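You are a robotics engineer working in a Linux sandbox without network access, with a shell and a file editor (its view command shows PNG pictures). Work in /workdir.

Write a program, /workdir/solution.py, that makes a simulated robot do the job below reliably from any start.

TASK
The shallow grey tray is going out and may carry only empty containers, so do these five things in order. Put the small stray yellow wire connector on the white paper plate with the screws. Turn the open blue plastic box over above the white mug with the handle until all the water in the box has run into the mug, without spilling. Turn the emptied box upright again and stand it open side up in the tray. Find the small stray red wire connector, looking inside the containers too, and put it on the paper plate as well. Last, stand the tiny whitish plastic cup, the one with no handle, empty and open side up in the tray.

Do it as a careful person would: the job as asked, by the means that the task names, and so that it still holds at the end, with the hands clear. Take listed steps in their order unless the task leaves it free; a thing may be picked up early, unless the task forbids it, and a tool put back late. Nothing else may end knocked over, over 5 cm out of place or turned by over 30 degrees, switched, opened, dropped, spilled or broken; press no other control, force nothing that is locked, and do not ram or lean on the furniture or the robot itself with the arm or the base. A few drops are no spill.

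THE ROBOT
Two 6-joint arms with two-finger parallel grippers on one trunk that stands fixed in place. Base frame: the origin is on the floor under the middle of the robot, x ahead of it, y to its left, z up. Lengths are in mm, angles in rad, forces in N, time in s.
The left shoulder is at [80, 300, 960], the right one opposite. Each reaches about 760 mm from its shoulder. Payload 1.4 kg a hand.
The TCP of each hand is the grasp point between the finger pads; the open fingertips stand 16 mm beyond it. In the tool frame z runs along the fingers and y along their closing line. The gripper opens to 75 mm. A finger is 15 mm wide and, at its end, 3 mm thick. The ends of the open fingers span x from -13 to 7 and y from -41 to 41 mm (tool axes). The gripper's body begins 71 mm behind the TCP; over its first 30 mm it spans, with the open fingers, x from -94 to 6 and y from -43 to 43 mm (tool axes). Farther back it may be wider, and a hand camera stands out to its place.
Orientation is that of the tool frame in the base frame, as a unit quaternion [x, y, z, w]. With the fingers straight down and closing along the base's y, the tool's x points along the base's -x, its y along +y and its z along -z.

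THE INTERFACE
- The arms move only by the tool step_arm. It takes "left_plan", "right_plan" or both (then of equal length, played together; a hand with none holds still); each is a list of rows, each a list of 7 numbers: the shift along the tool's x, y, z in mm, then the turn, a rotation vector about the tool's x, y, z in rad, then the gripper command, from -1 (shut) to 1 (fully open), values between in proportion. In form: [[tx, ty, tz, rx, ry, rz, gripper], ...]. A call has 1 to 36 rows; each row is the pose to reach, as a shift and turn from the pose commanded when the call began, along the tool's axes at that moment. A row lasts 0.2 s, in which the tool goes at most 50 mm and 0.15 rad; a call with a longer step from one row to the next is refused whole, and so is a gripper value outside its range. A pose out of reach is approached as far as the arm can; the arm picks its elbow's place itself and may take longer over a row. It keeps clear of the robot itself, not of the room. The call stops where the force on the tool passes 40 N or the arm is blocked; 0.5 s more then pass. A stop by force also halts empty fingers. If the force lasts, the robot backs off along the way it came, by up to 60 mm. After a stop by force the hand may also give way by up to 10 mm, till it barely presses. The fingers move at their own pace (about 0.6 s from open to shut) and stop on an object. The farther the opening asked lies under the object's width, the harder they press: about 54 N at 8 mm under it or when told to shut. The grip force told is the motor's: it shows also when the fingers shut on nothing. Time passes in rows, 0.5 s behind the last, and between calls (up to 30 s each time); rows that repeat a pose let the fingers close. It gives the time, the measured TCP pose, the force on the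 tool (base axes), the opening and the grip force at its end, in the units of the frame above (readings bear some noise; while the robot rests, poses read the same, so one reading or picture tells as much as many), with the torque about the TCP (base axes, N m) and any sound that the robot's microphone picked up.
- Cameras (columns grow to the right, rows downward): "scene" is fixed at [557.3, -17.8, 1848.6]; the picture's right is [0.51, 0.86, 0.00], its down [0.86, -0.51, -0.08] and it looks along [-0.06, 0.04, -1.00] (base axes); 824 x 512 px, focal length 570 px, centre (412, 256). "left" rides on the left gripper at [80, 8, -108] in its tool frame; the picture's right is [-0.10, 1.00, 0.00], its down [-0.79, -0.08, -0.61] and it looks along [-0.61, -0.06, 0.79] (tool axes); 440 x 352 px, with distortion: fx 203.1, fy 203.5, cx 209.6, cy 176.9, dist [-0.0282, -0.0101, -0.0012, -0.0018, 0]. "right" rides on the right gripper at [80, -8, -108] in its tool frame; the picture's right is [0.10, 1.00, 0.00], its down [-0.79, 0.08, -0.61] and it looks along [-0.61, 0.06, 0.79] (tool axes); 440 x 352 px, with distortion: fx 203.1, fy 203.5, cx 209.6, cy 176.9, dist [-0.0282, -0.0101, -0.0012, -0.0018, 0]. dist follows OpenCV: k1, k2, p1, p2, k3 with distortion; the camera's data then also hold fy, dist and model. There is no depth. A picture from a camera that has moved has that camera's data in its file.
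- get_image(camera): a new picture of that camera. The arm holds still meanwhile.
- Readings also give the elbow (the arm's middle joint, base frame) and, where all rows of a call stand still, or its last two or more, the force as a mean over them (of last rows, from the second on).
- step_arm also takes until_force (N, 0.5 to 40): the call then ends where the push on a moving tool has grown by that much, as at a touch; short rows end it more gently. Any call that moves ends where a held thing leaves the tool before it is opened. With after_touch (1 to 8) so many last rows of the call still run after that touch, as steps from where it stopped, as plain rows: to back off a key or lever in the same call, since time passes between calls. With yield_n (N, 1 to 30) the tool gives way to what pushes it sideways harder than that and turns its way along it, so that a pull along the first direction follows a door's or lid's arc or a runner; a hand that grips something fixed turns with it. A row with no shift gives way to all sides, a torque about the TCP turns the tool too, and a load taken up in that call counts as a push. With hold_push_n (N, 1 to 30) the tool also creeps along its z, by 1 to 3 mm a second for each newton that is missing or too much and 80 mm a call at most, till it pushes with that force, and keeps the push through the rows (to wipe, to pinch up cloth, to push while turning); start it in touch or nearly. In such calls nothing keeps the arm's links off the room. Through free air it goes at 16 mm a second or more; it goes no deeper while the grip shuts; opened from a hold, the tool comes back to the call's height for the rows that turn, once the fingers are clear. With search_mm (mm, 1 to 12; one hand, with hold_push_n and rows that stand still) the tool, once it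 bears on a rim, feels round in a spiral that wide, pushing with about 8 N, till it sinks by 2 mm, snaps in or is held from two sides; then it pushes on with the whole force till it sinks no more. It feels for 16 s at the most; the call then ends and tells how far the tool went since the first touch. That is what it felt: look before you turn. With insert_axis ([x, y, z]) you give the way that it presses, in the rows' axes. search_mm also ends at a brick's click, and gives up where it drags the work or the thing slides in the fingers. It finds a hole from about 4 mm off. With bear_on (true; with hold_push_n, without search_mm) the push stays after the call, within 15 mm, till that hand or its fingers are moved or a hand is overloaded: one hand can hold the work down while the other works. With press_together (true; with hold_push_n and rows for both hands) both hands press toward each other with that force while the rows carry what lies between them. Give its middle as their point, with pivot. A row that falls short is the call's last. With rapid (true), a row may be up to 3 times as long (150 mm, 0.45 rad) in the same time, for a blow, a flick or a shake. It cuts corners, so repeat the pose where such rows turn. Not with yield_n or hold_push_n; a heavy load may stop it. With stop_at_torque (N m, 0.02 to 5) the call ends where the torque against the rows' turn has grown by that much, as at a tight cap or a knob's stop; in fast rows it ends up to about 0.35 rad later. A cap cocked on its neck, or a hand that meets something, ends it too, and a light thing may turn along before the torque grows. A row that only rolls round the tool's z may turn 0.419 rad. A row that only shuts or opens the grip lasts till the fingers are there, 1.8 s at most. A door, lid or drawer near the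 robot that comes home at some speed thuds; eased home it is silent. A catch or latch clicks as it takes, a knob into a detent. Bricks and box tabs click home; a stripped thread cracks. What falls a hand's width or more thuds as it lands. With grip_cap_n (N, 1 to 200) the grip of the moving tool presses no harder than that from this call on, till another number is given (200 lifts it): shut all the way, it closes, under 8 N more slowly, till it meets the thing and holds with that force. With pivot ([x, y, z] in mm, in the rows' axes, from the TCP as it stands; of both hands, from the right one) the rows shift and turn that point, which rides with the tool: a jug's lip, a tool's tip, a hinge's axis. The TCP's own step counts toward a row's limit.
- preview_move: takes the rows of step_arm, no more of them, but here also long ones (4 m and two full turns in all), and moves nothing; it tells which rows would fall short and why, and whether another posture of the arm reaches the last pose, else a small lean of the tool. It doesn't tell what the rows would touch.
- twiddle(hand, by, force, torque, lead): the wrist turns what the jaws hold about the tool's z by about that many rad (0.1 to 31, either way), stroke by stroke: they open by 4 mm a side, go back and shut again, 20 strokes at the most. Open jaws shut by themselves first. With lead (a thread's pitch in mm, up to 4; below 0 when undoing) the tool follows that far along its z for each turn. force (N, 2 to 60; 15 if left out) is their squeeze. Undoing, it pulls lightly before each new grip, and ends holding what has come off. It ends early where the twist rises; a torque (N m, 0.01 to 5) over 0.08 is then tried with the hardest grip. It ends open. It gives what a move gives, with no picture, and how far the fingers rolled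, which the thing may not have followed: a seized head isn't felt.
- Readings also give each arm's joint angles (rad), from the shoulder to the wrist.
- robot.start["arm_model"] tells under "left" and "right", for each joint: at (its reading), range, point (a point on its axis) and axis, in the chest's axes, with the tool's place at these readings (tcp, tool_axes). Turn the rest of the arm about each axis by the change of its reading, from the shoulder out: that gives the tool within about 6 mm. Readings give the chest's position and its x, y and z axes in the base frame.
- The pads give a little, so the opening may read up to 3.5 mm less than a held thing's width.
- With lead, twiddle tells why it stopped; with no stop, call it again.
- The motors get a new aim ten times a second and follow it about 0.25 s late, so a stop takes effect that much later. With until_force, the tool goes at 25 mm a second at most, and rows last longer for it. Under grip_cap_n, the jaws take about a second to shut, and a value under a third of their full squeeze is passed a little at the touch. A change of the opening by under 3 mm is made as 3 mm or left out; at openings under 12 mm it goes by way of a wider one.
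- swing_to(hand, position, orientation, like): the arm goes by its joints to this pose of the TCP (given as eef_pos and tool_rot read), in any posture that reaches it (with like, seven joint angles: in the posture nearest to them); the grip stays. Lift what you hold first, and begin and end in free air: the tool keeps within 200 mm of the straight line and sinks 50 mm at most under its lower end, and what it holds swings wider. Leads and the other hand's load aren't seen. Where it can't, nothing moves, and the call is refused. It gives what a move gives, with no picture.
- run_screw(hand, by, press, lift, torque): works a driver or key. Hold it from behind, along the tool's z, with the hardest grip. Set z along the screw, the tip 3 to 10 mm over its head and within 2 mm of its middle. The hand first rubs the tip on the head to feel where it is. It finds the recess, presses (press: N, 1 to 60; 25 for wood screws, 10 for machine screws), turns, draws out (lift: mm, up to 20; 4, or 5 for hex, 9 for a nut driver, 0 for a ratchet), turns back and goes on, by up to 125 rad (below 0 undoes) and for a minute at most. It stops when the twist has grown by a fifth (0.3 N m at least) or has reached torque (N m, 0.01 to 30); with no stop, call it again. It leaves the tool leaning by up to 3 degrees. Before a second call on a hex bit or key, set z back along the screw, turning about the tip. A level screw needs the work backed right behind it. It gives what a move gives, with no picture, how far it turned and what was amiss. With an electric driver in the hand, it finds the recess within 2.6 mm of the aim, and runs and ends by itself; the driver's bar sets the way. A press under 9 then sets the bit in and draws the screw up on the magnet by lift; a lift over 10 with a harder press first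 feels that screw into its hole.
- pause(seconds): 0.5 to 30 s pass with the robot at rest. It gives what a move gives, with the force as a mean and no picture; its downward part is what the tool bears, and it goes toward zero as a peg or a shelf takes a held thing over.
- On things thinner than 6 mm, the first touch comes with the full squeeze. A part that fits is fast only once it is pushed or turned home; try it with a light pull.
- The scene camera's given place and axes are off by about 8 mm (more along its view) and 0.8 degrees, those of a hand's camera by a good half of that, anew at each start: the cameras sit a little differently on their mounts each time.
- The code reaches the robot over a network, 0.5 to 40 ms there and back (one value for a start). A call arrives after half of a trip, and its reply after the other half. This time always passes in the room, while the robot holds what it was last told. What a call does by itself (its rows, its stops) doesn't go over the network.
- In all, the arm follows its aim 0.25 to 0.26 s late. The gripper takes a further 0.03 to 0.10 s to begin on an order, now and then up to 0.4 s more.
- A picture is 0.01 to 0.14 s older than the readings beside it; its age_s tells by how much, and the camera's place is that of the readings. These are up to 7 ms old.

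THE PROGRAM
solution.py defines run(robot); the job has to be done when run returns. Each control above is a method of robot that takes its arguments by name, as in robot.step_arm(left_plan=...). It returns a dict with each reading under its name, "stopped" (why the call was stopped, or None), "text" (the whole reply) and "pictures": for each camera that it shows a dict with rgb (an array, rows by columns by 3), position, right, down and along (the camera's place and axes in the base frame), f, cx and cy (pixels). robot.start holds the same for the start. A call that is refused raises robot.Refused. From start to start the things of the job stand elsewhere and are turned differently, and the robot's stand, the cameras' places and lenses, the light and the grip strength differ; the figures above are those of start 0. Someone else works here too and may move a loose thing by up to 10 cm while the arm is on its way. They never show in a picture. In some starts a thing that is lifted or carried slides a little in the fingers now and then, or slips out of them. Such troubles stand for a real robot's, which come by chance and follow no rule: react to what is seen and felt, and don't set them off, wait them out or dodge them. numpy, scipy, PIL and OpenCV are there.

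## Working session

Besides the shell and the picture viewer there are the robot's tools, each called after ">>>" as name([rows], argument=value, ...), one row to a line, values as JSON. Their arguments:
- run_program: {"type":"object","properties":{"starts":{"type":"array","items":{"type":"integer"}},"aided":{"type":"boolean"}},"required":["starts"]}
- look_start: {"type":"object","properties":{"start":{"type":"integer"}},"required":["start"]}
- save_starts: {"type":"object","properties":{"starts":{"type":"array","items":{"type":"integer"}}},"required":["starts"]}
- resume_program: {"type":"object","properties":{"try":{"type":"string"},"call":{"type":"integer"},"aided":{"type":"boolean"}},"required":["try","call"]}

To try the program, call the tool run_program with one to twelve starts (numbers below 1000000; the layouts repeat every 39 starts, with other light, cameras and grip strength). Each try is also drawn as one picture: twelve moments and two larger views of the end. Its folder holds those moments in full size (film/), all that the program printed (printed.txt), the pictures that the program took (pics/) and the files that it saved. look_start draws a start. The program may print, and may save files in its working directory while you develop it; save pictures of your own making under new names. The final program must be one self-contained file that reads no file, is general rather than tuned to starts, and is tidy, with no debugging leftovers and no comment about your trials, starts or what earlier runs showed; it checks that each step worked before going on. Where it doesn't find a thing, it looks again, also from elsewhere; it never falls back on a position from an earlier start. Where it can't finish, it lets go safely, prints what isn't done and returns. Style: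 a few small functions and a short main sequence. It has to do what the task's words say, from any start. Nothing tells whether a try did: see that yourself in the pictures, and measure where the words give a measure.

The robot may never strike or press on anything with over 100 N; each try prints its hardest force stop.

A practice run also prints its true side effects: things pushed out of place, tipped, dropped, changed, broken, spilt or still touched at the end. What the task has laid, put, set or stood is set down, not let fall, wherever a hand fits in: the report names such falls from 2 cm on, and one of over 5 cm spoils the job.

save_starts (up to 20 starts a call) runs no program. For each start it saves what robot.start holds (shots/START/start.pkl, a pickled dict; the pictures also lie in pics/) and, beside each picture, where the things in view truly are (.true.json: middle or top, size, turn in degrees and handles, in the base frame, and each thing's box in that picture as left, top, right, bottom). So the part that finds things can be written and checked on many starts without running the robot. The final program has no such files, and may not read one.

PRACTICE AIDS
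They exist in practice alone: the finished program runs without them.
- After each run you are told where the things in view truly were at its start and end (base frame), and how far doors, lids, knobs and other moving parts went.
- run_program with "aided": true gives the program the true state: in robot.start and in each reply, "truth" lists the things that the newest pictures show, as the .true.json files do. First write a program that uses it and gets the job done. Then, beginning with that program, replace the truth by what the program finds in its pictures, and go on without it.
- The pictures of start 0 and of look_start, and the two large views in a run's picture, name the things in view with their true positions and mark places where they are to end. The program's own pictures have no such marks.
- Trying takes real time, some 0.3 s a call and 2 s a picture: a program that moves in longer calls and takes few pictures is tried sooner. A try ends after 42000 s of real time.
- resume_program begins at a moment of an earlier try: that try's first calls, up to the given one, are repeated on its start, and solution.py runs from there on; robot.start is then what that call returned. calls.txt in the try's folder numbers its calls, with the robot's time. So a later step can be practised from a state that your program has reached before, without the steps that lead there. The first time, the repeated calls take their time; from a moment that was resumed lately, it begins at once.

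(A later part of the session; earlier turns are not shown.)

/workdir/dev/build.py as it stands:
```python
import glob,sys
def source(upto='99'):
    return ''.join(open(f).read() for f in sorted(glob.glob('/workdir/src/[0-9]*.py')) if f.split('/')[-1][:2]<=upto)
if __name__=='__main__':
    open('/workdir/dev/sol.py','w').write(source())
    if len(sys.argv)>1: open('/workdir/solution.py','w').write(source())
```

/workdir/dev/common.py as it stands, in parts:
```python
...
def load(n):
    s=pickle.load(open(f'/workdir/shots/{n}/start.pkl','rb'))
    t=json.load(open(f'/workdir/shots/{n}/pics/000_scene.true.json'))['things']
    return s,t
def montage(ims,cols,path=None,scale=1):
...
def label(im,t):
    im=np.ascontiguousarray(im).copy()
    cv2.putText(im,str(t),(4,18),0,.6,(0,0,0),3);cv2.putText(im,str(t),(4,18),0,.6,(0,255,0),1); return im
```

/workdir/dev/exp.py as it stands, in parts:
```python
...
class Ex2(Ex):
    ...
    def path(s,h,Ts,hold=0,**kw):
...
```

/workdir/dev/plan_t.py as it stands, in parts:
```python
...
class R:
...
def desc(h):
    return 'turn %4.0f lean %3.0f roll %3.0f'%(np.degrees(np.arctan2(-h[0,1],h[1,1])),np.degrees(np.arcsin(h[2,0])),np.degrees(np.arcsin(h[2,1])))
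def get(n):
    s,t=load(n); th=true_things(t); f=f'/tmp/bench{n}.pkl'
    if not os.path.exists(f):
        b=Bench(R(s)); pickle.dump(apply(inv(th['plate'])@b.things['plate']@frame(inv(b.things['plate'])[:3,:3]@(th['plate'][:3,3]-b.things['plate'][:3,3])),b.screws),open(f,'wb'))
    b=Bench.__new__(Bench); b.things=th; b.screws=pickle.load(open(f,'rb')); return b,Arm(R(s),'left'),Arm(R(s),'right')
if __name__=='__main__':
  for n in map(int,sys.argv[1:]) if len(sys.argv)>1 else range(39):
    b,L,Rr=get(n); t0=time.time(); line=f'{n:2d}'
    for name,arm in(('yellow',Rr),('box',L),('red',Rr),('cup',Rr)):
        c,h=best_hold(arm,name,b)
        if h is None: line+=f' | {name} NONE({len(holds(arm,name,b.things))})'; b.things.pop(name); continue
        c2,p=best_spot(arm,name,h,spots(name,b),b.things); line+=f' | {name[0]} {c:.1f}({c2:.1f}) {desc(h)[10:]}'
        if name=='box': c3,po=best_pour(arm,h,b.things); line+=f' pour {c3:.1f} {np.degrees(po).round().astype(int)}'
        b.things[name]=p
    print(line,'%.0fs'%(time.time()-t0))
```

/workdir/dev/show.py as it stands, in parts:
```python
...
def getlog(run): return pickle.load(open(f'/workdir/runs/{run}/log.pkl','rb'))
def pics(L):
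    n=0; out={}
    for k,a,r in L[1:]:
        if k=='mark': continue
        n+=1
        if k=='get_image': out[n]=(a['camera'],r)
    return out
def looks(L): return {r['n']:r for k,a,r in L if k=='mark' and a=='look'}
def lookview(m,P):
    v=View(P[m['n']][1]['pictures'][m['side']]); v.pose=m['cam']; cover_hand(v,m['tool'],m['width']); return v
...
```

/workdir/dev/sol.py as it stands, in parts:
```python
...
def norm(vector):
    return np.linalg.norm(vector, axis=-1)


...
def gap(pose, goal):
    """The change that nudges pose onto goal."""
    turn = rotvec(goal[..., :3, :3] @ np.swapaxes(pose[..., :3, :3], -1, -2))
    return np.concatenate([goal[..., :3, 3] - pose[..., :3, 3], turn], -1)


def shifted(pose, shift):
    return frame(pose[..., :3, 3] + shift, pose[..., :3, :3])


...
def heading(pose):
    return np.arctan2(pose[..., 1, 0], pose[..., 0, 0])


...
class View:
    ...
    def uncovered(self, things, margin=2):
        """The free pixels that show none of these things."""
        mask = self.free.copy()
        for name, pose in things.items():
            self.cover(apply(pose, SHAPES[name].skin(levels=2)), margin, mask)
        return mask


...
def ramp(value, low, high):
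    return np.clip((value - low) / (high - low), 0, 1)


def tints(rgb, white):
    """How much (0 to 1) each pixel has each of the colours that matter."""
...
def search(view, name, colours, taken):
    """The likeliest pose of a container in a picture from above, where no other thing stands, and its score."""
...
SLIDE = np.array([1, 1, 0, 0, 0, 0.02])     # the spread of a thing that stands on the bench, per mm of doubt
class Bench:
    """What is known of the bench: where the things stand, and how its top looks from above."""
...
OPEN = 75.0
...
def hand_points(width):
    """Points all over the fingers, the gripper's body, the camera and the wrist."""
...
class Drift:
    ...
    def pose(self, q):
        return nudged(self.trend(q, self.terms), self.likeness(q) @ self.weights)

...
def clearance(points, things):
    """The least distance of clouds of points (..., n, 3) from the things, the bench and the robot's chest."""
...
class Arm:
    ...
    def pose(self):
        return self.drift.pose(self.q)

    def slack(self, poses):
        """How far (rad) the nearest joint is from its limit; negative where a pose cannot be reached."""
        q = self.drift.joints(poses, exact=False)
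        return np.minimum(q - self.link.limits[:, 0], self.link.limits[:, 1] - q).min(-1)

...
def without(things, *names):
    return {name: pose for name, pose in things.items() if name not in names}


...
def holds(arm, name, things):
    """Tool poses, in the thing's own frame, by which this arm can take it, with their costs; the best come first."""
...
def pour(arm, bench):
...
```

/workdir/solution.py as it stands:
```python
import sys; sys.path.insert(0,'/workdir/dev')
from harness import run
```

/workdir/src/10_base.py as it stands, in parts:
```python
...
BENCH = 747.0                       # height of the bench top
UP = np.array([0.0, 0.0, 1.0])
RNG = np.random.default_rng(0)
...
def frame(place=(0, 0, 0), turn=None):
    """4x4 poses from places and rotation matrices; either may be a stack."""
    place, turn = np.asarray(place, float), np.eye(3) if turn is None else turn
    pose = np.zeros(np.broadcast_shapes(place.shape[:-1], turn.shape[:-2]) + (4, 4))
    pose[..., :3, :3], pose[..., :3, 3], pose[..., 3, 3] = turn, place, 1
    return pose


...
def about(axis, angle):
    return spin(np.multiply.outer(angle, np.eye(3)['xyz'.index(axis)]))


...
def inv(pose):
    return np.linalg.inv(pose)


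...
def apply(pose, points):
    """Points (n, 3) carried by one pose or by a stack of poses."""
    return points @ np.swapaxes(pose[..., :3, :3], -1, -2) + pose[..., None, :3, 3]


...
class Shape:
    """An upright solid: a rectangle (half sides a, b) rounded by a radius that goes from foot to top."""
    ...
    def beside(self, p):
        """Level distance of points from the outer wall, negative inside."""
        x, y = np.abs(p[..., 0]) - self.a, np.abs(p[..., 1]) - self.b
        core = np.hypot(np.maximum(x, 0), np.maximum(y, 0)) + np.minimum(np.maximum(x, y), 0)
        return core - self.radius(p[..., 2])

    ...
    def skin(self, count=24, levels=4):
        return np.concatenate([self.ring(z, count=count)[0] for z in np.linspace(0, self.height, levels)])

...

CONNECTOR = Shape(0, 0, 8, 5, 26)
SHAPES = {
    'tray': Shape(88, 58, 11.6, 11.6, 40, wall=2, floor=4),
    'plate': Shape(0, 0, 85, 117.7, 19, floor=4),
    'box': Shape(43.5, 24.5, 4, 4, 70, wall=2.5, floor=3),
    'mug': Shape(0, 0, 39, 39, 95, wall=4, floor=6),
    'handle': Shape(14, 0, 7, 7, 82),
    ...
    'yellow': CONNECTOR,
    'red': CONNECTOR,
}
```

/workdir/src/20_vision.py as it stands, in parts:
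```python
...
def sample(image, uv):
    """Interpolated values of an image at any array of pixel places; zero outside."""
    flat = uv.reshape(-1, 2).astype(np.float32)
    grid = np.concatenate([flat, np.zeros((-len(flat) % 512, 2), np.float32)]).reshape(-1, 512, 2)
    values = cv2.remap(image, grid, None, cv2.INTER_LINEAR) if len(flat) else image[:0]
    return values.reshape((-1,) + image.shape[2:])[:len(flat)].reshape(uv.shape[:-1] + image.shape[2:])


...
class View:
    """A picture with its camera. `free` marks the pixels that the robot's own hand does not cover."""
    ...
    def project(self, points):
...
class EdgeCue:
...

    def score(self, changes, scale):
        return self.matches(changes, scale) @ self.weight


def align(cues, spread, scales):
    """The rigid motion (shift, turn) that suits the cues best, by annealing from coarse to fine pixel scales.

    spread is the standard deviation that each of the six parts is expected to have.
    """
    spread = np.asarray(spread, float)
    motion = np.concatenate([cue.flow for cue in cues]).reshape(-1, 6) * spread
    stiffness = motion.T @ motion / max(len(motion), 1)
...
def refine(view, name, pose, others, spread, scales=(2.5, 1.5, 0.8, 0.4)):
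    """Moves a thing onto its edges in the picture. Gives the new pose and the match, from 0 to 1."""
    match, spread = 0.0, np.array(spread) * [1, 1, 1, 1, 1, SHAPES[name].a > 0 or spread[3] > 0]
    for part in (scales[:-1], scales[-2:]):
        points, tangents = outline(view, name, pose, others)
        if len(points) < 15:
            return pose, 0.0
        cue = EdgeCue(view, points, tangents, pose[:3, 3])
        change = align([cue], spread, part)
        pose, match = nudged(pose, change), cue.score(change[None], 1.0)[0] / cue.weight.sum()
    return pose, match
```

View /workdir/start0/pics/000_scene.png

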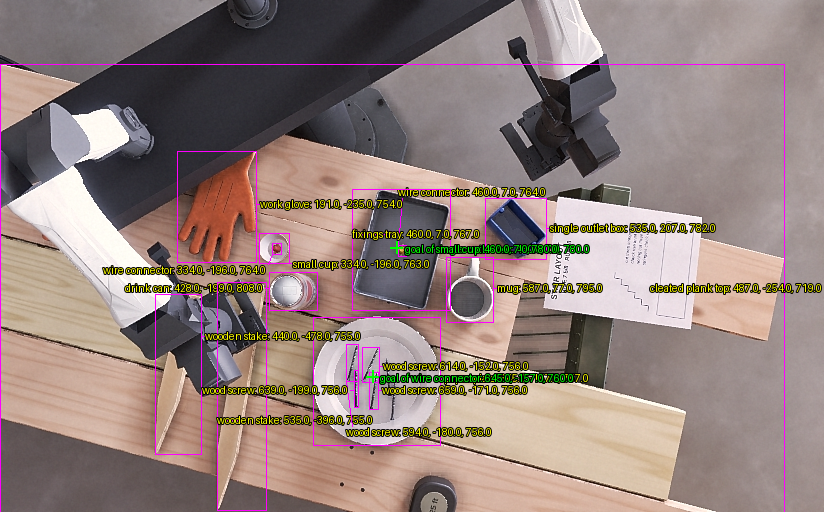

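```bash
cd /workdir/dev; python3 build.py; cat > crop.py <<'E'
from show import *
L=getlog(sys.argv[1]); P=pics(L); K=looks(L); ims=[]
for a in sys.argv[2:]:
    n,name=a.split(':'); n=int(n); m=K[n]; v=lookview(m,P); th=dict(m['things'])
    if m['load']: th[m['load']]=m['tool']@m['held']
    u,w=v.project(th[name][:3,3]+[0,0,13]); h=45
    ims.append(label(cv2.resize(cv2.getRectSubPix(v.rgb,(2*h,2*h),(float(u),float(w))),None,fx=4,fy=4,interpolation=cv2.INTER_CUBIC),a))
montage(ims,5,'../out/a.png')
E
python3 crop.py 008_start0 13:yellow 18:yellow 22:yellow 25:yellow 33:yellow 89:red 91:red 94:red 97:red 107:red; python3 plan_t.py 1 2 14 27 37
```

```text
 1 | y 0.2(0.1) lean -30 roll   0 | box NONE(0) | r 1.9(0.8) lean -30 roll   0 | c 0.3(0.0) lean   0 roll   0 1s
 2 | y 1.4(1.2) lean -36 roll   0 | box NONE(0) | r 3.4(1.3) lean -36 roll   0 | c 0.2(0.0) lean -30 roll   0 1s
14 | y 0.1(0.0) lean -30 roll   0 | b 5.6(0.1) lean -40 roll   0 pour 4.4 [-55 270 250 105] | r 1.2(0.7) lean -24 roll   0 | c 0.3(0.0) lean   0 roll   0 2s
27 | y 1.4(1.2) lean -36 roll   0 | box NONE(0) | r 3.4(1.3) lean -36 roll   0 | c 0.2(0.0) lean -30 roll   0 1s
37 | y 0.1(0.0) lean -30 roll   0 | box NONE(0) | r 1.1(0.6) lean -24 roll   0 | c 0.3(0.0) lean   0 roll   0 1s
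```

View /workdir/out/a.png

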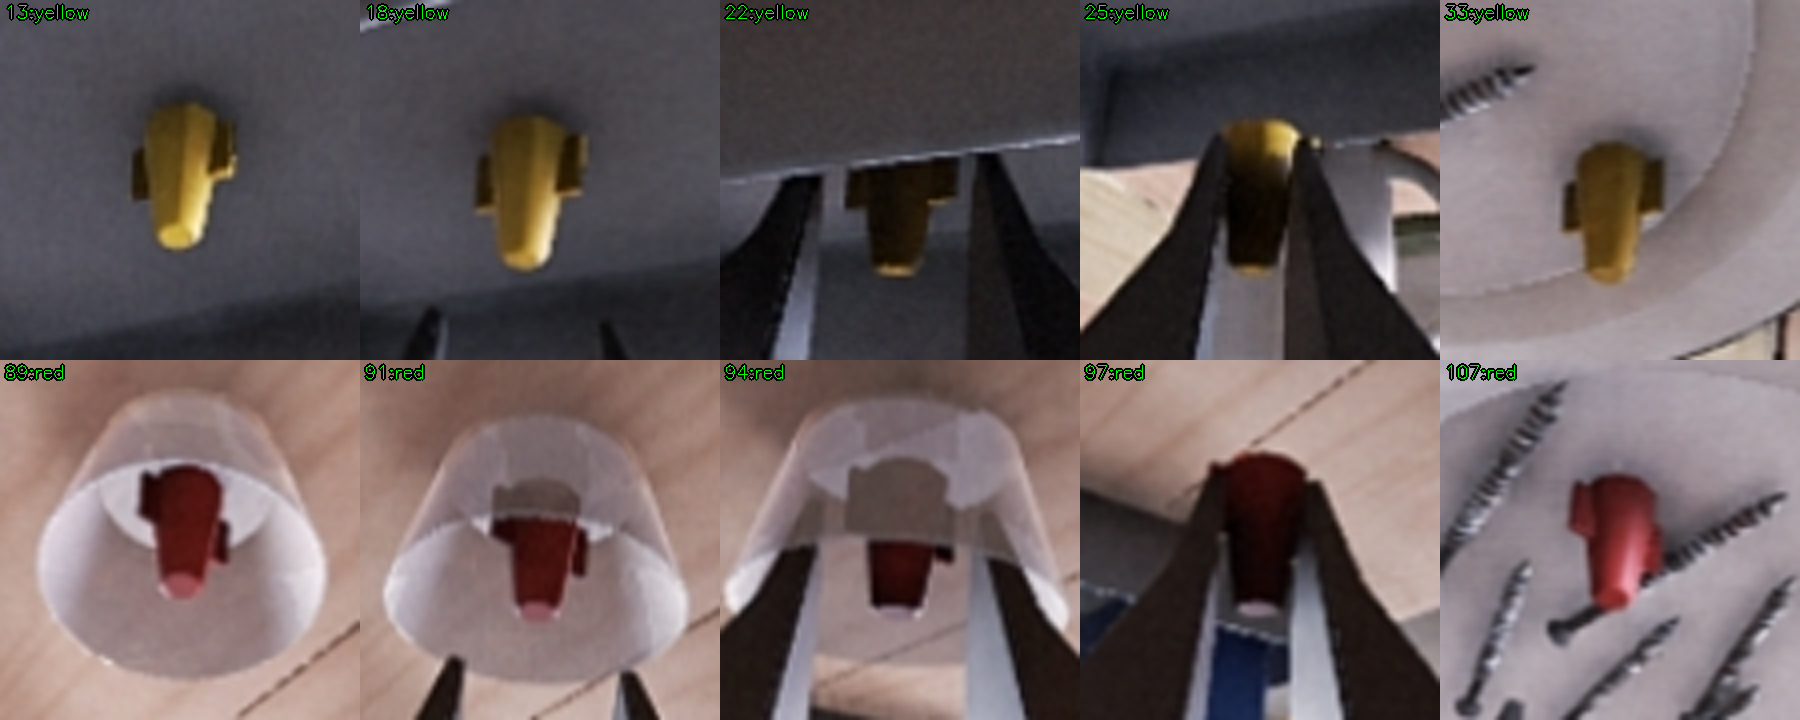

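```bash
cd /workdir/dev; cat > t.py <<'E'
from plan_t import *
ims=[]
for n in range(39):
    b,L,Rr=get(n); th=b.things; p=th['box']; sh=np.array([80,300,0]); d=p[:3,3]-sh
    rel=(np.degrees(heading(p)-np.arctan2(d[1],d[0]))+90)%180-90
    print(n,p[:2,3],'r %.0f rel %.0f'%(norm(d[:2]),rel),'mug',th['mug'][:2,3],'d %.0f'%norm((th['mug']-p)[:2,3]),'tray %.0f'%th['tray'][0,3],len(holds(L,'box',th)),len(holds(Rr,'box',th)))
    if n in(1,2,14,27,37,5):
        s,t=load(n); v=View(s['pictures']['scene']); G=np.dstack(np.meshgrid(np.linspace(800,300,400),np.linspace(500,-150,520),indexing='ij')); ims.append(label(sample(v.rgb,v.project(np.dstack([G,np.full(G.shape[:2],760)]))),n))
montage(ims,3,'../out/a.png'); print(np.degrees(L.link.limits), L.link.swivel, L.link.neck, L.link.upper, L.link.fore, L.link.base, L.link.offset)
E
python3 t.py
```

```text
0 [535. 207.] r 464 rel 23 mug [601.6  64.8] d 157 tray 460 14 0
1 [564. 185.] r 497 rel 80 mug [621.   98.9] d 103 tray 460 0 0
2 [580. 287.] r 500 rel -85 mug [657.9 163.7] d 146 tray 495 0 0
3 [456. 192.] r 391 rel -51 mug [587.4 122.6] d 149 tray 424 27 0
4 [404. 197.] r 340 rel 24 mug [515.5 106.7] d 143 tray 389 18 1
5 [492. 250.] r 415 rel -50 mug [600.7 168. ] d 136 tray 460 19 0
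6 [538. 322.] r 459 rel -62 mug [616.5 179.3] d 163 tray 460 34 0
7 [470. 201.] r 402 rel 59 mug [563.9 104.9] d 134 tray 424 32 0
8 [532. 146.] r 478 rel 29 mug [621.6  71.4] d 117 tray 460 13 1
9 [535. 321.] r 455 rel -32 mug [589.8 184. ] d 148 tray 460 15 0
10 [462. 208.] r 393 rel -16 mug [569.1 149.8] d 122 tray 424 18 0
11 [540. 238.] r 464 rel -7 mug [630.   98.2] d 166 tray 495 14 0
12 [559. 293.] r 479 rel 51 mug [584.4 118.6] d 176 tray 424 12 0
13 [539. 241.] r 463 rel 82 mug [595.   76.9] d 173 tray 389 30 0
14 [521. 260.] r 443 rel 62 mug [655.2 105.6] d 205 tray 424 33 0
15 [529. 160.] r 470 rel -23 mug [617.4  88.2] d 114 tray 460 14 0
16 [507. 240.] r 431 rel 79 mug [573.9 120.3] d 137 tray 389 29 0
17 [539. 265.] r 460 rel -65 mug [619.4  86.2] d 196 tray 460 34 0
18 [514. 194.] r 447 rel -32 mug [586.6 106.4] d 114 tray 424 16 0
19 [515. 206.] r 445 rel 61 mug [581.7  89.9] d 134 tray 424 33 0
20 [561. 351.] r 484 rel 25 mug [600.8 185.4] d 170 tray 460 12 0
21 [457. 196.] r 391 rel 58 mug [555.4 119.2] d 125 tray 389 32 4
22 [468. 218.] r 397 rel 4 mug [570.4 111.8] d 148 tray 424 18 0
23 [534. 292.] r 454 rel -59 mug [586.2 158. ] d 144 tray 424 32 0
24 [585. 281.] r 505 rel 56 mug [621.6 142.4] d 143 tray 460 16 0
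25 [510. 206.] r 440 rel 58 mug [550.6  71.4] d 141 tray 389 31 1
26 [433. 229.] r 360 rel 71 mug [587.6 159.2] d 170 tray 424 44 2
27 [658. 264.] r 579 rel 82 mug [636.4 115.3] d 150 tray 495 0 0
28 [491. 278.] r 412 rel 33 mug [571.2 100. ] d 195 tray 389 18 0
29 [518. 310.] r 438 rel 66 mug [591.  161.2] d 166 tray 424 39 0
30 [549. 182.] r 484 rel 79 mug [586.6  36.4] d 150 tray 424 5 0
31 [537. 269.] r 458 rel -65 mug [600.4 155.5] d 130 tray 424 35 0
32 [525. 257.] r 447 rel 12 mug [600.6 143.1] d 137 tray 424 15 0
33 [574. 194.] r 505 rel 66 mug [656.6 106.4] d 120 tray 495 13 0
34 [470. 165.] r 413 rel 89 mug [550.6  71.4] d 123 tray 389 52 2
35 [528. 202.] r 459 rel 60 mug [578.1  63. ] d 148 tray 460 24 0
36 [489. 224.] r 416 rel -48 mug [574.2 141.6] d 119 tray 424 18 0
37 [533. 188.] r 467 rel 64 mug [586.6 106.4] d 98 tray 424 0 0
38 [572. 331.] r 493 rel -27 mug [592.8 171.4] d 161 tray 460 12 0
[[-148.   173. ]
 [ -88.   118. ]
 [  35.5  175. ]
 [ -88.    88. ]
 [   2.   178. ]
 [-118.   118. ]] [ -44.    -0.1 -166.2] 74.08049093319943 263.9471250341868 [245.   60.1] [ 60.  300.  960.1] 20.00024831707489
```

View /workdir/out/a.png

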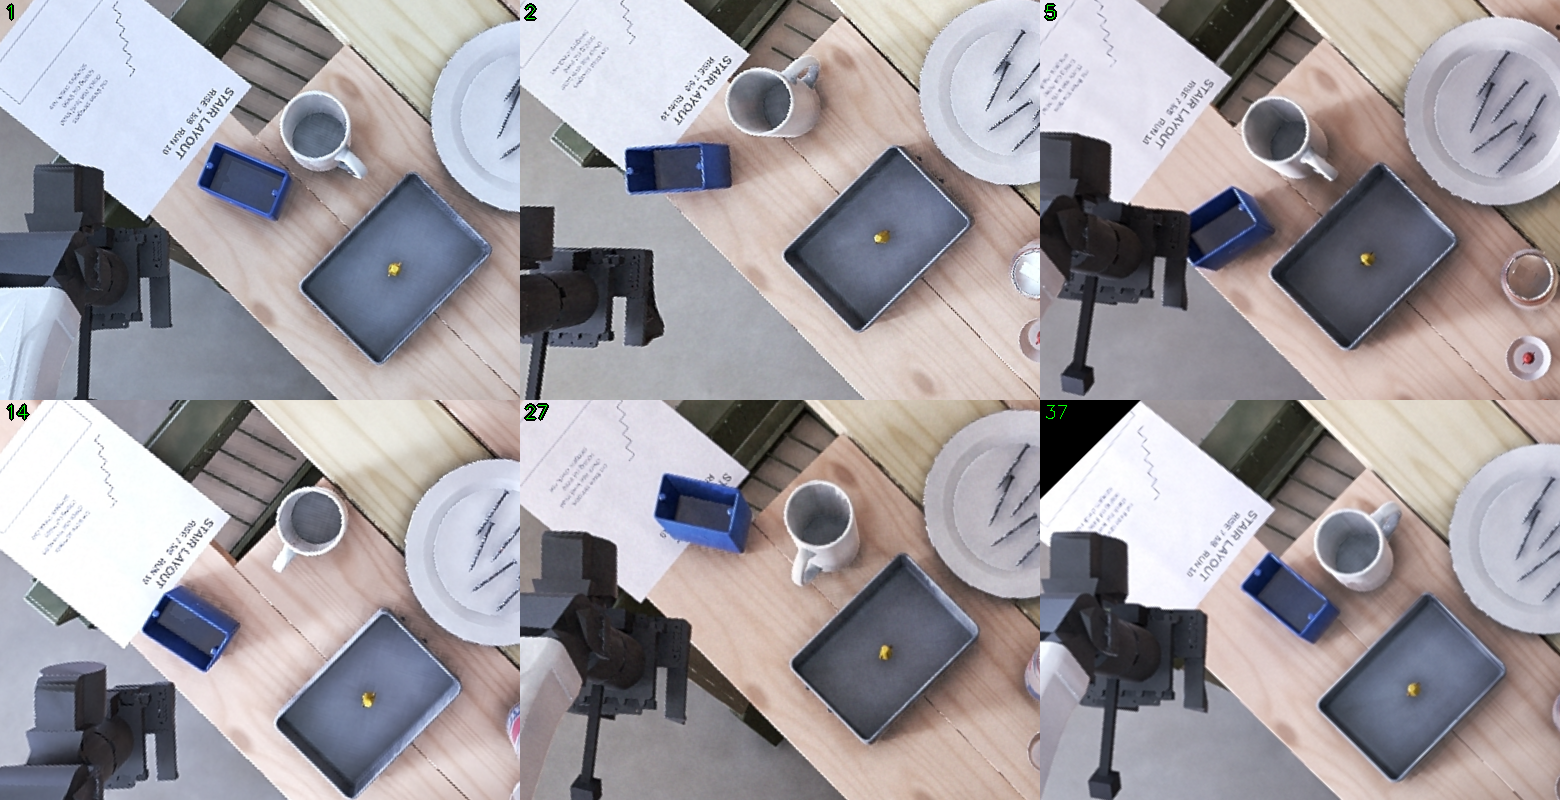

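```bash
cd /workdir/dev; cat > t.py <<'E'
from plan_t import *
import collections
rng=np.random.default_rng(1); T=collections.defaultdict(list); F=collections.defaultdict(list); cupS=[]
for n in range(0,39):
    s,t=load(n); b=Bench(R(s)); th=b.things; v=b.view
    for name in('plate','tray','box','mug','cup','can'):
        T[name].append(refine(v,name,th[name],th,2*SLIDE,(1.5,.8,.4))[1])
        for k in range(4):
            for _ in range(50):
                d=rng.uniform(-100,100,2)
                if 25<norm(d)<100: break
            p=shifted(th[name],[*d,0]); F[name].append(refine(v,name,p,{k:x for k,x in th.items()},2*SLIDE,(1.5,.8,.4))[1])
for name in T: print(name,np.sort(T[name])[[0,1,2,19]].round(2).tolist(),np.sort(F[name])[[-1,-2,-5,78]].round(2).tolist())
E
time python3 t.py
```

```text
plate [0.6200000047683716, 0.6299999952316284, 0.6299999952316284, 0.6700000166893005] [0.18000000715255737, 0.17000000178813934, 0.1599999964237213, 0.09000000357627869]
tray [0.5299999713897705, 0.5799999833106995, 0.5799999833106995, 0.6200000047683716] [0.38999998569488525, 0.38999998569488525, 0.33000001311302185, 0.11999999731779099]
box [0.3499999940395355, 0.3799999952316284, 0.46000000834465027, 0.6000000238418579] [0.47999998927116394, 0.46000000834465027, 0.38999998569488525, 0.15000000596046448]
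mug [0.5199999809265137, 0.5400000214576721, 0.550000011920929, 0.5799999833106995] [0.36000001430511475, 0.2800000011920929, 0.23000000417232513, 0.11999999731779099]
cup [0.4099999964237213, 0.4300000071525574, 0.4399999976158142, 0.5600000023841858] [0.27000001072883606, 0.23999999463558197, 0.2199999988079071, 0.10000000149011612]
can [0.25999999046325684, 0.3100000023841858, 0.3199999928474426, 0.38999998569488525] [0.2800000011920929, 0.23999999463558197, 0.20000000298023224, 0.10999999940395355]
real	1m29.676s
user	2m7.165s
sys	0m1.114s
```

```bash
cd /workdir; python3 - <<'E'
import re
p='src/20_vision.py'; s=open(p).read()
s=s.replace('''    def score(self, changes, scale):
        return self.matches(changes, scale) @ self.weight


def align''','''    def score(self, changes, scale):
        return self.matches(changes, scale) @ self.weight

    def quality(self, change):
        """The match (0 to 1) of the edges of that direction which match worst."""
        matches, angle = self.matches(change[None], 1.0)[0], np.arange(8) * np.pi / 4
        weights = self.weight * np.maximum(np.c_[np.cos(angle), np.sin(angle)] @ self.direction.T, 0)
        return np.min((weights @ matches + 4 * np.average(matches, weights=self.weight)) / (weights.sum(1) + 4))


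def align''')
s=s.replace("cue.score(change[None], 1.0)[0] / cue.weight.sum()","cue.quality(change)")
open(p,'w').write(s)
E
cd dev; python3 build.py; cat > t.py <<'E'
from plan_t import *
import collections
rng=np.random.default_rng(1); T=collections.defaultdict(list); F=collections.defaultdict(list); cupS=[]
for n in range(0,39):
    s,t=load(n); f=f'/tmp/B{n}.pkl'
    if not os.path.exists(f): b=Bench(R(s)); b.robot=None; b.view.fields={}; pickle.dump(b,open(f,'wb'))
    b=pickle.load(open(f,'rb')); th=b.things; v=b.view
    for name in('plate','tray','box','mug','cup','can'):
        T[name].append(float(refine(v,name,th[name],th,2*SLIDE,(1.5,.8,.4))[1]))
        for k in range(6):
            for _ in range(50):
                d=rng.uniform(-100,100,2)
                if 25<norm(d)<100: break
            if k==0: d=th[name][:2,0]*rng.uniform(20,50)
            p=shifted(th[name],[*d,0]); q,m=refine(v,name,p,{k:x for k,x in th.items()},2*SLIDE,(1.5,.8,.4))
            if norm(gap(q,th[name])[:3])>5: F[name].append(float(m))
for name in T: print(name,np.sort(T[name])[[0,1,2,19]].round(2).tolist(),np.sort(F[name])[[-1,-2,-5,78]].round(2).tolist())
E
time python3 t.py
```

```text
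plate [0.54, 0.55, 0.55, 0.63] [0.18, 0.16, 0.13, 0.05]
tray [0.5, 0.55, 0.55, 0.59] [0.3, 0.3, 0.29, 0.05]
box [0.26, 0.33, 0.34, 0.55] [0.39, 0.35, 0.32, 0.05]
mug [0.5, 0.5, 0.51, 0.55] [0.39, 0.34, 0.25, 0.05]
cup [0.35, 0.36, 0.4, 0.47] [0.59, 0.29, 0.21, 0.03]
can [0.2, 0.22, 0.22, 0.32] [0.25, 0.24, 0.21, 0.05]
real	1m54.697s
user	2m37.700s
sys	0m3.348s
```

```bash
cd /workdir/dev; cat > t.py <<'E'
from plan_t import *
import sol
rng=np.random.default_rng(1); rows=[]
for n in range(0,39):
    b=pickle.load(open(f'/tmp/B{n}.pkl','rb')); th=b.things; v=b.view
    m=cv2.dilate((b.colours['red']>.15).astype(np.uint8),np.ones((5,5)))*(1-v.uncovered({'cup':th['cup']},0)).astype(np.uint8)
    v.rgb=cv2.inpaint(np.ascontiguousarray(v.rgb),m,2,cv2.INPAINT_TELEA); col=tints(v.rgb,b.white)
    sc,p=search(v,'cup',col,without(th,'red')); e=norm(gap(p,th['cup'])[:2]); q=refine(v,'cup',p,th,3*SLIDE)[1]
    v2=copy.copy(v); v2.free=v.uncovered({'cup':th['cup']},0)
    sc2,p2=search(v2,'cup',col,without(th,'red')); q2=refine(v,'cup',p2,th,3*SLIDE)[1]
    rows.append('%d: %.2f q%.2f e%.0f | %.2f q%.2f d%.0f'%(n,sc,q,e,sc2,q2,norm(gap(p2,th['cup'])[:2])))
for i in range(0,39,3): print('   '.join(rows[i:i+3]))
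E
time python3 t.py
```

```text
0: 0.14 q0.48 e1 | 0.00 q0.04 d577   1: 0.06 q0.40 e2 | 0.00 q0.09 d570   2: 0.14 q0.43 e1 | 0.00 q0.12 d290
3: 0.19 q0.48 e0 | 0.00 q0.11 d702   4: 0.06 q0.44 e1 | 0.00 q0.10 d165   5: 0.20 q0.49 e0 | 0.00 q0.25 d606
6: 0.11 q0.46 e1 | 0.00 q0.13 d491   7: 0.16 q0.46 e0 | 0.00 q0.06 d93   8: 0.20 q0.50 e1 | 0.00 q0.17 d648
9: 0.17 q0.42 e1 | 0.00 q0.29 d543   10: 0.07 q0.36 e1 | 0.00 q0.07 d340   11: 0.17 q0.43 e1 | 0.00 q0.07 d556
12: 0.17 q0.49 e0 | 0.00 q0.18 d477   13: 0.13 q0.46 e0 | 0.00 q0.04 d136   14: 0.06 q0.47 e0 | 0.00 q0.03 d154
15: 0.15 q0.46 e1 | 0.00 q0.14 d612   16: 0.19 q0.56 e1 | 0.00 q0.08 d141   17: 0.17 q0.50 e0 | 0.00 q0.06 d707
18: 0.17 q0.47 e0 | 0.00 q0.06 d132   19: 0.13 q0.46 e1 | 0.00 q0.05 d703   20: 0.15 q0.46 e1 | 0.00 q0.07 d450
21: 0.20 q0.50 e1 | 0.00 q0.04 d745   22: 0.12 q0.53 e1 | 0.00 q0.07 d102   23: 0.10 q0.47 e1 | 0.00 q0.13 d623
24: 0.06 q0.46 e1 | 0.00 q0.10 d521   25: 0.16 q0.46 e1 | 0.00 q0.07 d577   26: 0.20 q0.48 e1 | 0.00 q0.13 d711
27: 0.19 q0.43 e1 | 0.00 q0.08 d561   28: 0.13 q0.53 e2 | 0.00 q0.05 d525   29: 0.10 q0.50 e2 | 0.00 q0.06 d468
30: 0.12 q0.54 e1 | 0.00 q0.22 d614   31: 0.09 q0.43 e1 | 0.00 q0.03 d59   32: 0.11 q0.49 e1 | 0.00 q0.05 d591
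33: 0.08 q0.35 e1 | 0.00 q0.24 d533   34: 0.19 q0.54 e1 | 0.00 q0.11 d715   35: 0.19 q0.48 e1 | 0.00 q0.13 d631
36: 0.09 q0.50 e1 | 0.00 q0.17 d530   37: 0.18 q0.46 e1 | 0.00 q0.08 d614   38: 0.15 q0.46 e1 | 0.00 q0.10 d444
real	0m22.398s
user	0m27.008s
sys	0m1.263s
```

```bash
cd /workdir; cp -r src src_v1; cat > src/50_plan.py <<'E'


# ---------------------------------------------------------------- choosing grips, places and the pour

DOWN = np.diag([-1.0, 1.0, -1.0])
HOVER = 65.0                        # the hand comes straight down from this far above a grip, and goes up as far
ALL_ROUND = range(0, 360, 15)

# A grip brings the tool point `pad` to one of the thing's `points`. Of the turns, leans and rolls (degrees) the lean
# `ideal` is liked best. The fingers come `opening` wide, press with `force`, and must stop within `widths`.
Grip = namedtuple('Grip', 'points pad turns leans rolls ideal opening force widths cost')
STANDING = Grip([(0, 0, 15)], (-1, 0, 7), ALL_ROUND, range(-36, 1, 4), (0,), -20, 25, 15, (6, 22), 0)
LYING = Grip([(-2, 0, 6)], (0, 0, 12), (0, 180), range(-36, 21, 4), (-10, 0, 10), -10, 26, 15, (6, 24), 0)
RIM = Grip([(0, 0, 31)], (-6, 0, -1), ALL_ROUND, range(-36, 9, 6), (-11, 0, 11), -15, 69, 5, (42, 60), 0)
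ACROSS = Grip([(x, 0, 45) for x in (-15, 0, 15)], (-4, 0, 0), (0, 180), range(-50, 51, 10), (0,), -20, OPEN, 200, (50, 62), 0)
END_WALL = Grip([(x, 0, 56) for x in (-46, 46)], (2, 0, 5), (90, 270), range(-45, 16, 10), (0,), -25, 28, 200, (-1, 14), 4)
GRIPS = {'yellow': [STANDING], 'red': [STANDING], 'cup': [RIM], 'box': [ACROSS, END_WALL]}


def combinations(*lists):
    return [column.ravel() for column in np.meshgrid(*lists, indexing='ij')]


def strain(slack):
    """The cost of working near a joint's limit."""
    return np.where(slack < 0.03, np.inf, 3 * ramp(slack, 0.2, 0.03) ** 2)


def crowding(room, least, enough):
    """The cost of working near other things."""
    return np.where(room < least, np.inf, 3 * ramp(room, enough, least) ** 2)


def reach_cost(arm, name, tools, opening, things):
    """The cost of coming straight down to these tool poses, opened round a thing, and of going up again."""
    cost = strain(np.min([arm.slack(shifted(tools, rise * UP)) for rise in (0, HOVER / 2, HOVER)], 0))
    fit, points = np.isfinite(cost), hand_points(opening)
    tips, body = points[:, 2] > -22, points[:, 2] < -69
    for part, near, least, enough in ((tips, things, 1, 6), (~tips & ~body, without(things, name), 4, 16), (body, things, 6, 20)):
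        room = [clearance(apply(shifted(tools[fit], rise * UP), points[part]), near) for rise in (0, 12, 30, HOVER)]
        cost[fit] += crowding(np.min(room, 0), least, enough)
    return cost


def holds(arm, name, bench):
    """The ways in which this arm can take a thing, cheapest first: cost, grip, and the tool's pose in the thing's frame."""
    found = []
    for grip in [LYING] if name in bench.lying else GRIPS[name]:
        point, turn, lean, roll = combinations(range(len(grip.points)), grip.turns, grip.leans, grip.rolls)
        turned = about('z', np.radians(turn)) @ DOWN @ about('x', np.radians(roll)) @ about('y', np.radians(lean))
        points = np.array(grip.points, float)[point]
        tools = frame(points, turned) @ frame(-np.array(grip.pad))
        cost = grip.cost + ((lean - grip.ideal) / 35) ** 2 + (roll / 15) ** 2 + np.minimum(np.abs(points[:, 0]), 15) / 40
        cost += reach_cost(arm, name, bench.things[name] @ tools, grip.opening, bench.things) + 0.2 * RNG.random(len(cost))
        found += [(cost[i], grip, tools[i]) for i in np.flatnonzero(np.isfinite(cost))]
    return sorted(found, key=lambda entry: entry[0])


def spots(name, bench):
    """Where a thing may stand on the plate or in the tray, with the cost of each place."""
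    things = without(bench.things, name)
    base = things[GOALS[name]]
    x, y, turn = combinations(np.arange(-70, 71, 10), np.arange(-70, 71, 10), np.radians(ALL_ROUND))
    poses = base @ frame(np.c_[x, y, np.full(len(x), SHAPES[GOALS[name]].floor)], about('z', turn))
    if name in CONNECTORS:
        screws = apply(base, bench.screws)
        cost = crowding(norm(poses[:, None, :2, 3] - screws[:, :2]).min(1, initial=99), 10, 24) + crowding(78 - np.hypot(x, y), 8, 20)
        for other in set(CONNECTORS) & set(things):
            cost += crowding(norm(poses[:, :2, 3] - things[other][:2, 3]), 25, 45)
    else:
        ring = apply(poses, SHAPES[name].ring(SHAPES[name].height, count=32)[0])
        cost = crowding(-SHAPES['tray'].beside(apply(inv(base), ring)).max(1), 8, 18)
        ring[..., 2] = BENCH + 50
        cost += crowding(clearance(ring, without(things, 'tray')), 8, 25)
        if name == 'box':
            end = apply(base, np.array([[55 * -np.sign(base[1, 0]), 0, 50]]))       # the end that stays free for the cup
            cost += crowding(SHAPES['box'].beside(apply(inv(poses), end))[:, 0], 25, 85)
    return poses[np.isfinite(cost)], cost[np.isfinite(cost)]


def best_spot(arm, name, grip, hold, places, things):
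    """The cheapest of the places for a thing in this hold: its cost and its pose."""
    poses, cost = places
    order = np.argsort(cost + strain(arm.slack(poses @ hold)) + strain(arm.slack(shifted(poses @ hold, HOVER * UP))))[:80]
    cost = cost[order] + reach_cost(arm, name, poses[order] @ hold, grip.opening, without(things, name))
    return (cost.min(), poses[order[cost.argmin()]]) if len(order) else (np.inf, None)


def spout(way):
    """The corner of the box's rim at which the water leaves, for a tilt in this direction of the box's own frame."""
    return np.stack([46 * np.sign(np.cos(way)), 27 * np.sign(np.sin(way)), 70 + 0 * way], -1)


def pour_path(mug, pour, share):
    """Poses of the box along a pour (way, first heading, last heading, last tilt), with its spout over the mug."""
    way, first, last, angle = pour.T
    course, angle = first + np.multiply.outer(share, last - first), np.multiply.outer(share, angle)
    turn = about('z', course) @ about('y', angle) @ about('z', -way)
    height = np.interp(np.degrees(angle), (0, 30, 40, 50, 60, 80, 100), (90, 78, 59, 45, 37, 25, 20))
    lip = mug[:3, 3] - 10 * about('z', course)[..., 0] + np.multiply.outer(SHAPES['mug'].height + height, UP)
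    return frame(lip - np.einsum('...ij,...j', turn, spout(way)), turn)


def best_pour(arm, hold, things):
    """The cheapest way to empty the box in this hold: its cost and the pour."""
    ways = np.radians([quarter + side * off for quarter in (0, 180) for side in (-1, 1) for off in (25, 40, 55, 70)])
    way, last, angle = combinations(ways, np.radians(np.arange(0, 360, 10)), np.radians([105, 115, 125]))
    cost = ((np.abs(np.sin(way)) - 0.6) / 0.3) ** 2 + ((np.radians(125) - angle) / 0.2) ** 2
    cost += crowding(norm(spout(way) - hold[:3, 3]), 40, 45)
    fit = np.argsort(cost + strain(arm.slack(pour_path(things['mug'], np.c_[way, last, last, angle], 1) @ hold)))[:80]
    pick, swing = combinations(fit, np.radians([0, -20, 20, -45, 45]))
    pours = np.c_[way[pick], last[pick] + swing, last[pick], angle[pick]]
    boxes = pour_path(things['mug'], pours, np.linspace(0, 1, 11))
    cost = cost[pick] + swing ** 2 + strain(arm.slack(boxes @ hold).min(0))
    fit, others = np.argsort(cost)[:30], without(things, 'box')
    cost = cost[fit] + crowding(clearance(apply(boxes[:, fit] @ hold, hand_points(57)), others).min(0), 10, 30)
    cost += crowding(clearance(apply(boxes[:, fit], SHAPES['box'].skin()), without(others, 'mug')).min(0), 5, 18)
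    return cost.min(), pours[fit[cost.argmin()]]


def best_hold(arm, name, bench, pouring):
    """The grip and the hold that best serve the whole of a thing's trip, after their cost."""
    places, best = spots(name, bench), (np.inf, None, None)
    for cost, grip, hold in holds(arm, name, bench):
        if cost < best[0] and pouring:
            cost += best_pour(arm, hold, bench.things)[0]
        if cost < best[0]:
            cost += best_spot(arm, name, grip, hold, places, bench.things)[0]
        if cost < best[0]:
            best = (cost, grip, hold)
    return best
E
python3 - <<'E'
p='/workdir/src/10_base.py'; s=open(p).read()
s=s.replace("""    'red': CONNECTOR,
}
""","""    'red': CONNECTOR,
}
CONNECTORS = ('yellow', 'red')
GOALS = {'yellow': 'plate', 'box': 'tray', 'red': 'plate', 'cup': 'tray'}       # what goes where, in the order of the job


def without(things, *names):
    return {name: pose for name, pose in things.items() if name not in names}


def within(base, name, pose, margin=0):
    \"\"\"Whether a pose lies over the floor of the container that stands at base.\"\"\"
    return SHAPES[name].beside((pose[:3, 3] - base[:3, 3]) @ base[:3, :3]) < -margin
""").replace("CONNECTOR = Shape(0, 0, 8, 5, 26)","CONNECTOR = Shape(0, 0, 7.2, 4.2, 25)")
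open(p,'w').write(s)
E
cd dev; python3 build.py; python3 - <<'E'
p='plan_t.py'; s=open(p).read()
s=s[:s.index("if __name__")].replace("b.things=th;","b.things=th; b.lying=set();")+'''if __name__=='__main__':
  for n in map(int,sys.argv[1:]) if len(sys.argv)>1 else range(39):
    b,L,Rr=get(n); t0=time.time(); line=f'{n:2d}'
    for name,arm in(('yellow',Rr),('box',L),('red',Rr),('cup',Rr)):
        c,g,h=best_hold(arm,name,b,name=='box')
        if h is None: line+=f' | {name} NONE({len(holds(arm,name,b))})'; b.things.pop(name); continue
        c2,p=best_spot(arm,name,g,h,spots(name,b),b.things); line+=f' | {name[0]}{"W" if g is END_WALL else ""} {c:.1f}({c2:.1f}) {desc(h)[15:18]}'
        if name=='box': c3,po=best_pour(arm,h,b.things); line+=f' pour {c3:.1f} {np.degrees(po).round().astype(int).tolist()}'
        b.things[name]=p
    print(line,'%.0fs'%(time.time()-t0))
'''
open(p,'w').write(s)
E
export OMP_NUM_THREADS=1 OPENBLAS_NUM_THREADS=1; (python3 plan_t.py $(seq 0 19) > /tmp/a.txt &  python3 plan_t.py $(seq 20 38) > /tmp/b.txt; wait); cat /tmp/a.txt /tmp/b.txt
```

```text
 0 | y 0.9(0.4) -36 | b 1.6(0.1) -50 pour 0.4 [-40, 250, 250, 125] | r 2.0(1.6) -24 | c 0.4(0.0)   0 3s
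 1 | y 0.9(0.3) -36 | bW 9.7(0.1) -45 pour 4.0 [25, 270, 250, 105] | r 2.2(1.8) -24 | c 0.4(0.0)   0 3s
 2 | y 2.2(1.6) -36 | box NONE(7) | r 6.8(5.6) -28 | c 0.2(0.0) -30 1s
 3 | y 0.8(0.3) -32 | b 1.8(0.1) -50 pour 0.8 [220, 70, 70, 115] | r 1.5(1.1) -20 | c 0.4(0.0)   0 4s
 4 | y 0.3(0.2) -20 | b 1.3(0.1) -50 pour 0.4 [25, 70, 70, 125] | r 1.7(1.5) -20 | c 1.2(0.0)   0 3s
 5 | y 1.7(1.1) -36 | b 1.7(0.1) -50 pour 0.8 [220, 70, 70, 115] | r 2.8(1.5) -28 | c 0.8(0.0)   0 2s
 6 | y 1.5(0.9) -36 | b 1.8(0.1) -50 pour 0.8 [-40, 260, 260, 115] | r 3.2(1.8) -28 | c 0.8(0.0)   0 2s
 7 | y 0.8(0.3) -32 | b 2.2(0.1) -40 pour 1.1 [40, 70, 70, 115] | r 1.5(1.2) -20 | c 0.5(0.0)   6 3s
 8 | y 1.0(0.5) -36 | b 2.5(0.1) -50 pour 1.3 [235, 60, 60, 115] | r 1.9(1.5) -24 | c 0.4(0.0)   0 3s
 9 | y 1.5(0.9) -36 | b 1.5(0.1) -40 pour 1.0 [40, 80, 80, 115] | r 2.9(1.6) -28 | c 0.8(0.0)   0 2s
10 | y 0.8(0.3) -32 | b 1.4(0.1) -50 pour 0.5 [205, 60, 80, 125] | r 1.7(1.4) -20 | c 0.4(0.0)   0 3s
11 | y 2.1(1.5) -36 | b 2.4(0.1) -50 pour 1.3 [-55, 260, 260, 115] | r 6.9(4.2) -32 | c 0.4(0.2) -30 2s
12 | y 0.8(0.3) -32 | b 1.6(0.1) -40 pour 1.2 [-40, 250, 250, 115] | r 1.6(1.3) -24 | c 0.4(0.0)   6 3s
13 | y 0.3(0.2) -20 | b 1.7(0.1) -50 pour 0.8 [140, 250, 250, 115] | r 1.3(0.9) -24 | c 1.2(0.0)   0 4s
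14 | y 0.8(0.3) -32 | b 5.6(0.1) -50 pour 2.9 [-55, 260, 260, 115] | r 1.8(1.4) -24 | c 0.4(0.0)   0 4s
15 | y 0.9(0.4) -36 | b 2.2(0.1) -50 pour 0.9 [140, 270, 250, 115] | r 1.7(1.3) -24 | c 0.4(0.0)   0 3s
16 | y 0.4(0.2) -20 | b 2.6(0.1) -40 pour 1.4 [220, 70, 70, 115] | r 1.5(1.3) -20 | c 1.2(0.0)   0 4s
17 | y 0.9(0.4) -36 | b 2.1(0.1) -50 pour 0.9 [220, 50, 70, 115] | r 1.9(1.5) -24 | c 0.4(0.0)   0 3s
18 | y 0.8(0.3) -32 | b 1.7(0.1) -40 pour 1.3 [220, 50, 70, 115] | r 1.6(1.3) -20 | c 0.4(0.0)   0 4s
19 | y 0.5(0.2) -24 | b 1.7(0.1) -40 pour 1.1 [40, 50, 70, 115] | r 1.4(1.1) -16 | c 0.4(0.0)   6 4s
20 | y 1.5(0.9) -36 | b 1.7(0.1) -40 pour 1.1 [220, 60, 80, 115] | r 2.7(1.5) -28 | c 0.9(0.0)   0 2s
21 | y 0.4(0.2) -20 | b 1.9(0.1) -40 pour 1.4 [220, 70, 70, 115] | r 1.5(1.1) -16 | c 1.2(0.0)   0 4s
22 | y 0.8(0.3) -32 | b 1.8(0.1) -50 pour 0.8 [220, 70, 70, 115] | r 1.9(1.4) -24 | c 0.4(0.0)   0 3s
23 | y 0.8(0.3) -32 | b 1.5(0.1) -50 pour 0.6 [205, 60, 80, 125] | r 2.0(1.5) -24 | c 0.4(0.0)   0 3s
24 | y 1.4(0.9) -36 | b 2.5(0.1) -50 pour 0.3 [220, 70, 70, 125] | r 2.9(1.7) -28 | c 0.8(0.0)   0 2s
25 | y 0.3(0.2) -20 | b 2.9(0.1) -40 pour 2.1 [140, 250, 250, 115] | r 1.6(1.3) -20 | c 1.3(0.0)  -6 4s
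26 | y 0.8(0.3) -32 | b 2.9(0.1) -40 pour 2.1 [220, 70, 70, 115] | r 1.3(1.0) -20 | c 0.4(0.0)   6 4s
27 | y 2.1(1.5) -36 | box NONE(3) | r 6.9(4.2) -32 | c 0.3(0.0) -30 1s
28 | y 0.4(0.2) -20 | b 1.6(0.1) -40 pour 1.1 [220, 70, 70, 115] | r 1.7(1.4) -20 | c 1.2(0.0)   0 4s
29 | y 0.8(0.3) -32 | b 1.8(0.1) -50 pour 0.8 [220, 80, 80, 115] | r 1.3(0.9) -24 | c 0.4(0.0)   6 4s
30 | y 0.5(0.2) -24 | b 2.7(0.1) -50 pour 0.8 [40, 60, 60, 115] | r 1.8(1.5) -16 | c 0.5(0.0)   6 4s
31 | y 0.8(0.3) -32 | b 2.0(0.1) -50 pour 0.9 [220, 80, 80, 115] | r 1.8(1.4) -24 | c 0.4(0.0)   0 4s
32 | y 0.8(0.3) -32 | b 1.4(0.1) -50 pour 0.4 [220, 70, 70, 125] | r 1.7(1.4) -24 | c 0.4(0.0)   6 3s
33 | y 2.2(1.6) -36 | b 2.3(0.1) -50 pour 1.3 [-55, 260, 260, 115] | r 6.9(4.2) -32 | c 0.4(0.2) -30 2s
34 | y 0.3(0.2) -20 | b 2.6(0.1) -50 pour 0.5 [-25, 260, 240, 125] | r 1.5(1.2) -16 | c 1.2(0.0)   0 4s
35 | y 0.9(0.4) -36 | b 3.4(0.1) -40 pour 1.9 [-40, 250, 250, 115] | r 2.0(1.6) -24 | c 0.4(0.0)   0 3s
36 | y 0.8(0.3) -32 | b 1.3(0.1) -50 pour 0.3 [220, 70, 70, 125] | r 1.7(1.4) -20 | c 0.4(0.0)   0 3s
37 | y 0.8(0.3) -32 | bW 9.0(0.1) -45 pour 3.4 [205, 250, 250, 105] | r 1.7(1.4) -20 | c 0.4(0.0)   0 3s
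38 | y 1.4(0.9) -36 | b 1.3(0.1) -50 pour 0.4 [-40, 260, 260, 125] | r 3.0(1.7) -28 | c 0.8(0.0)   0 2s
```

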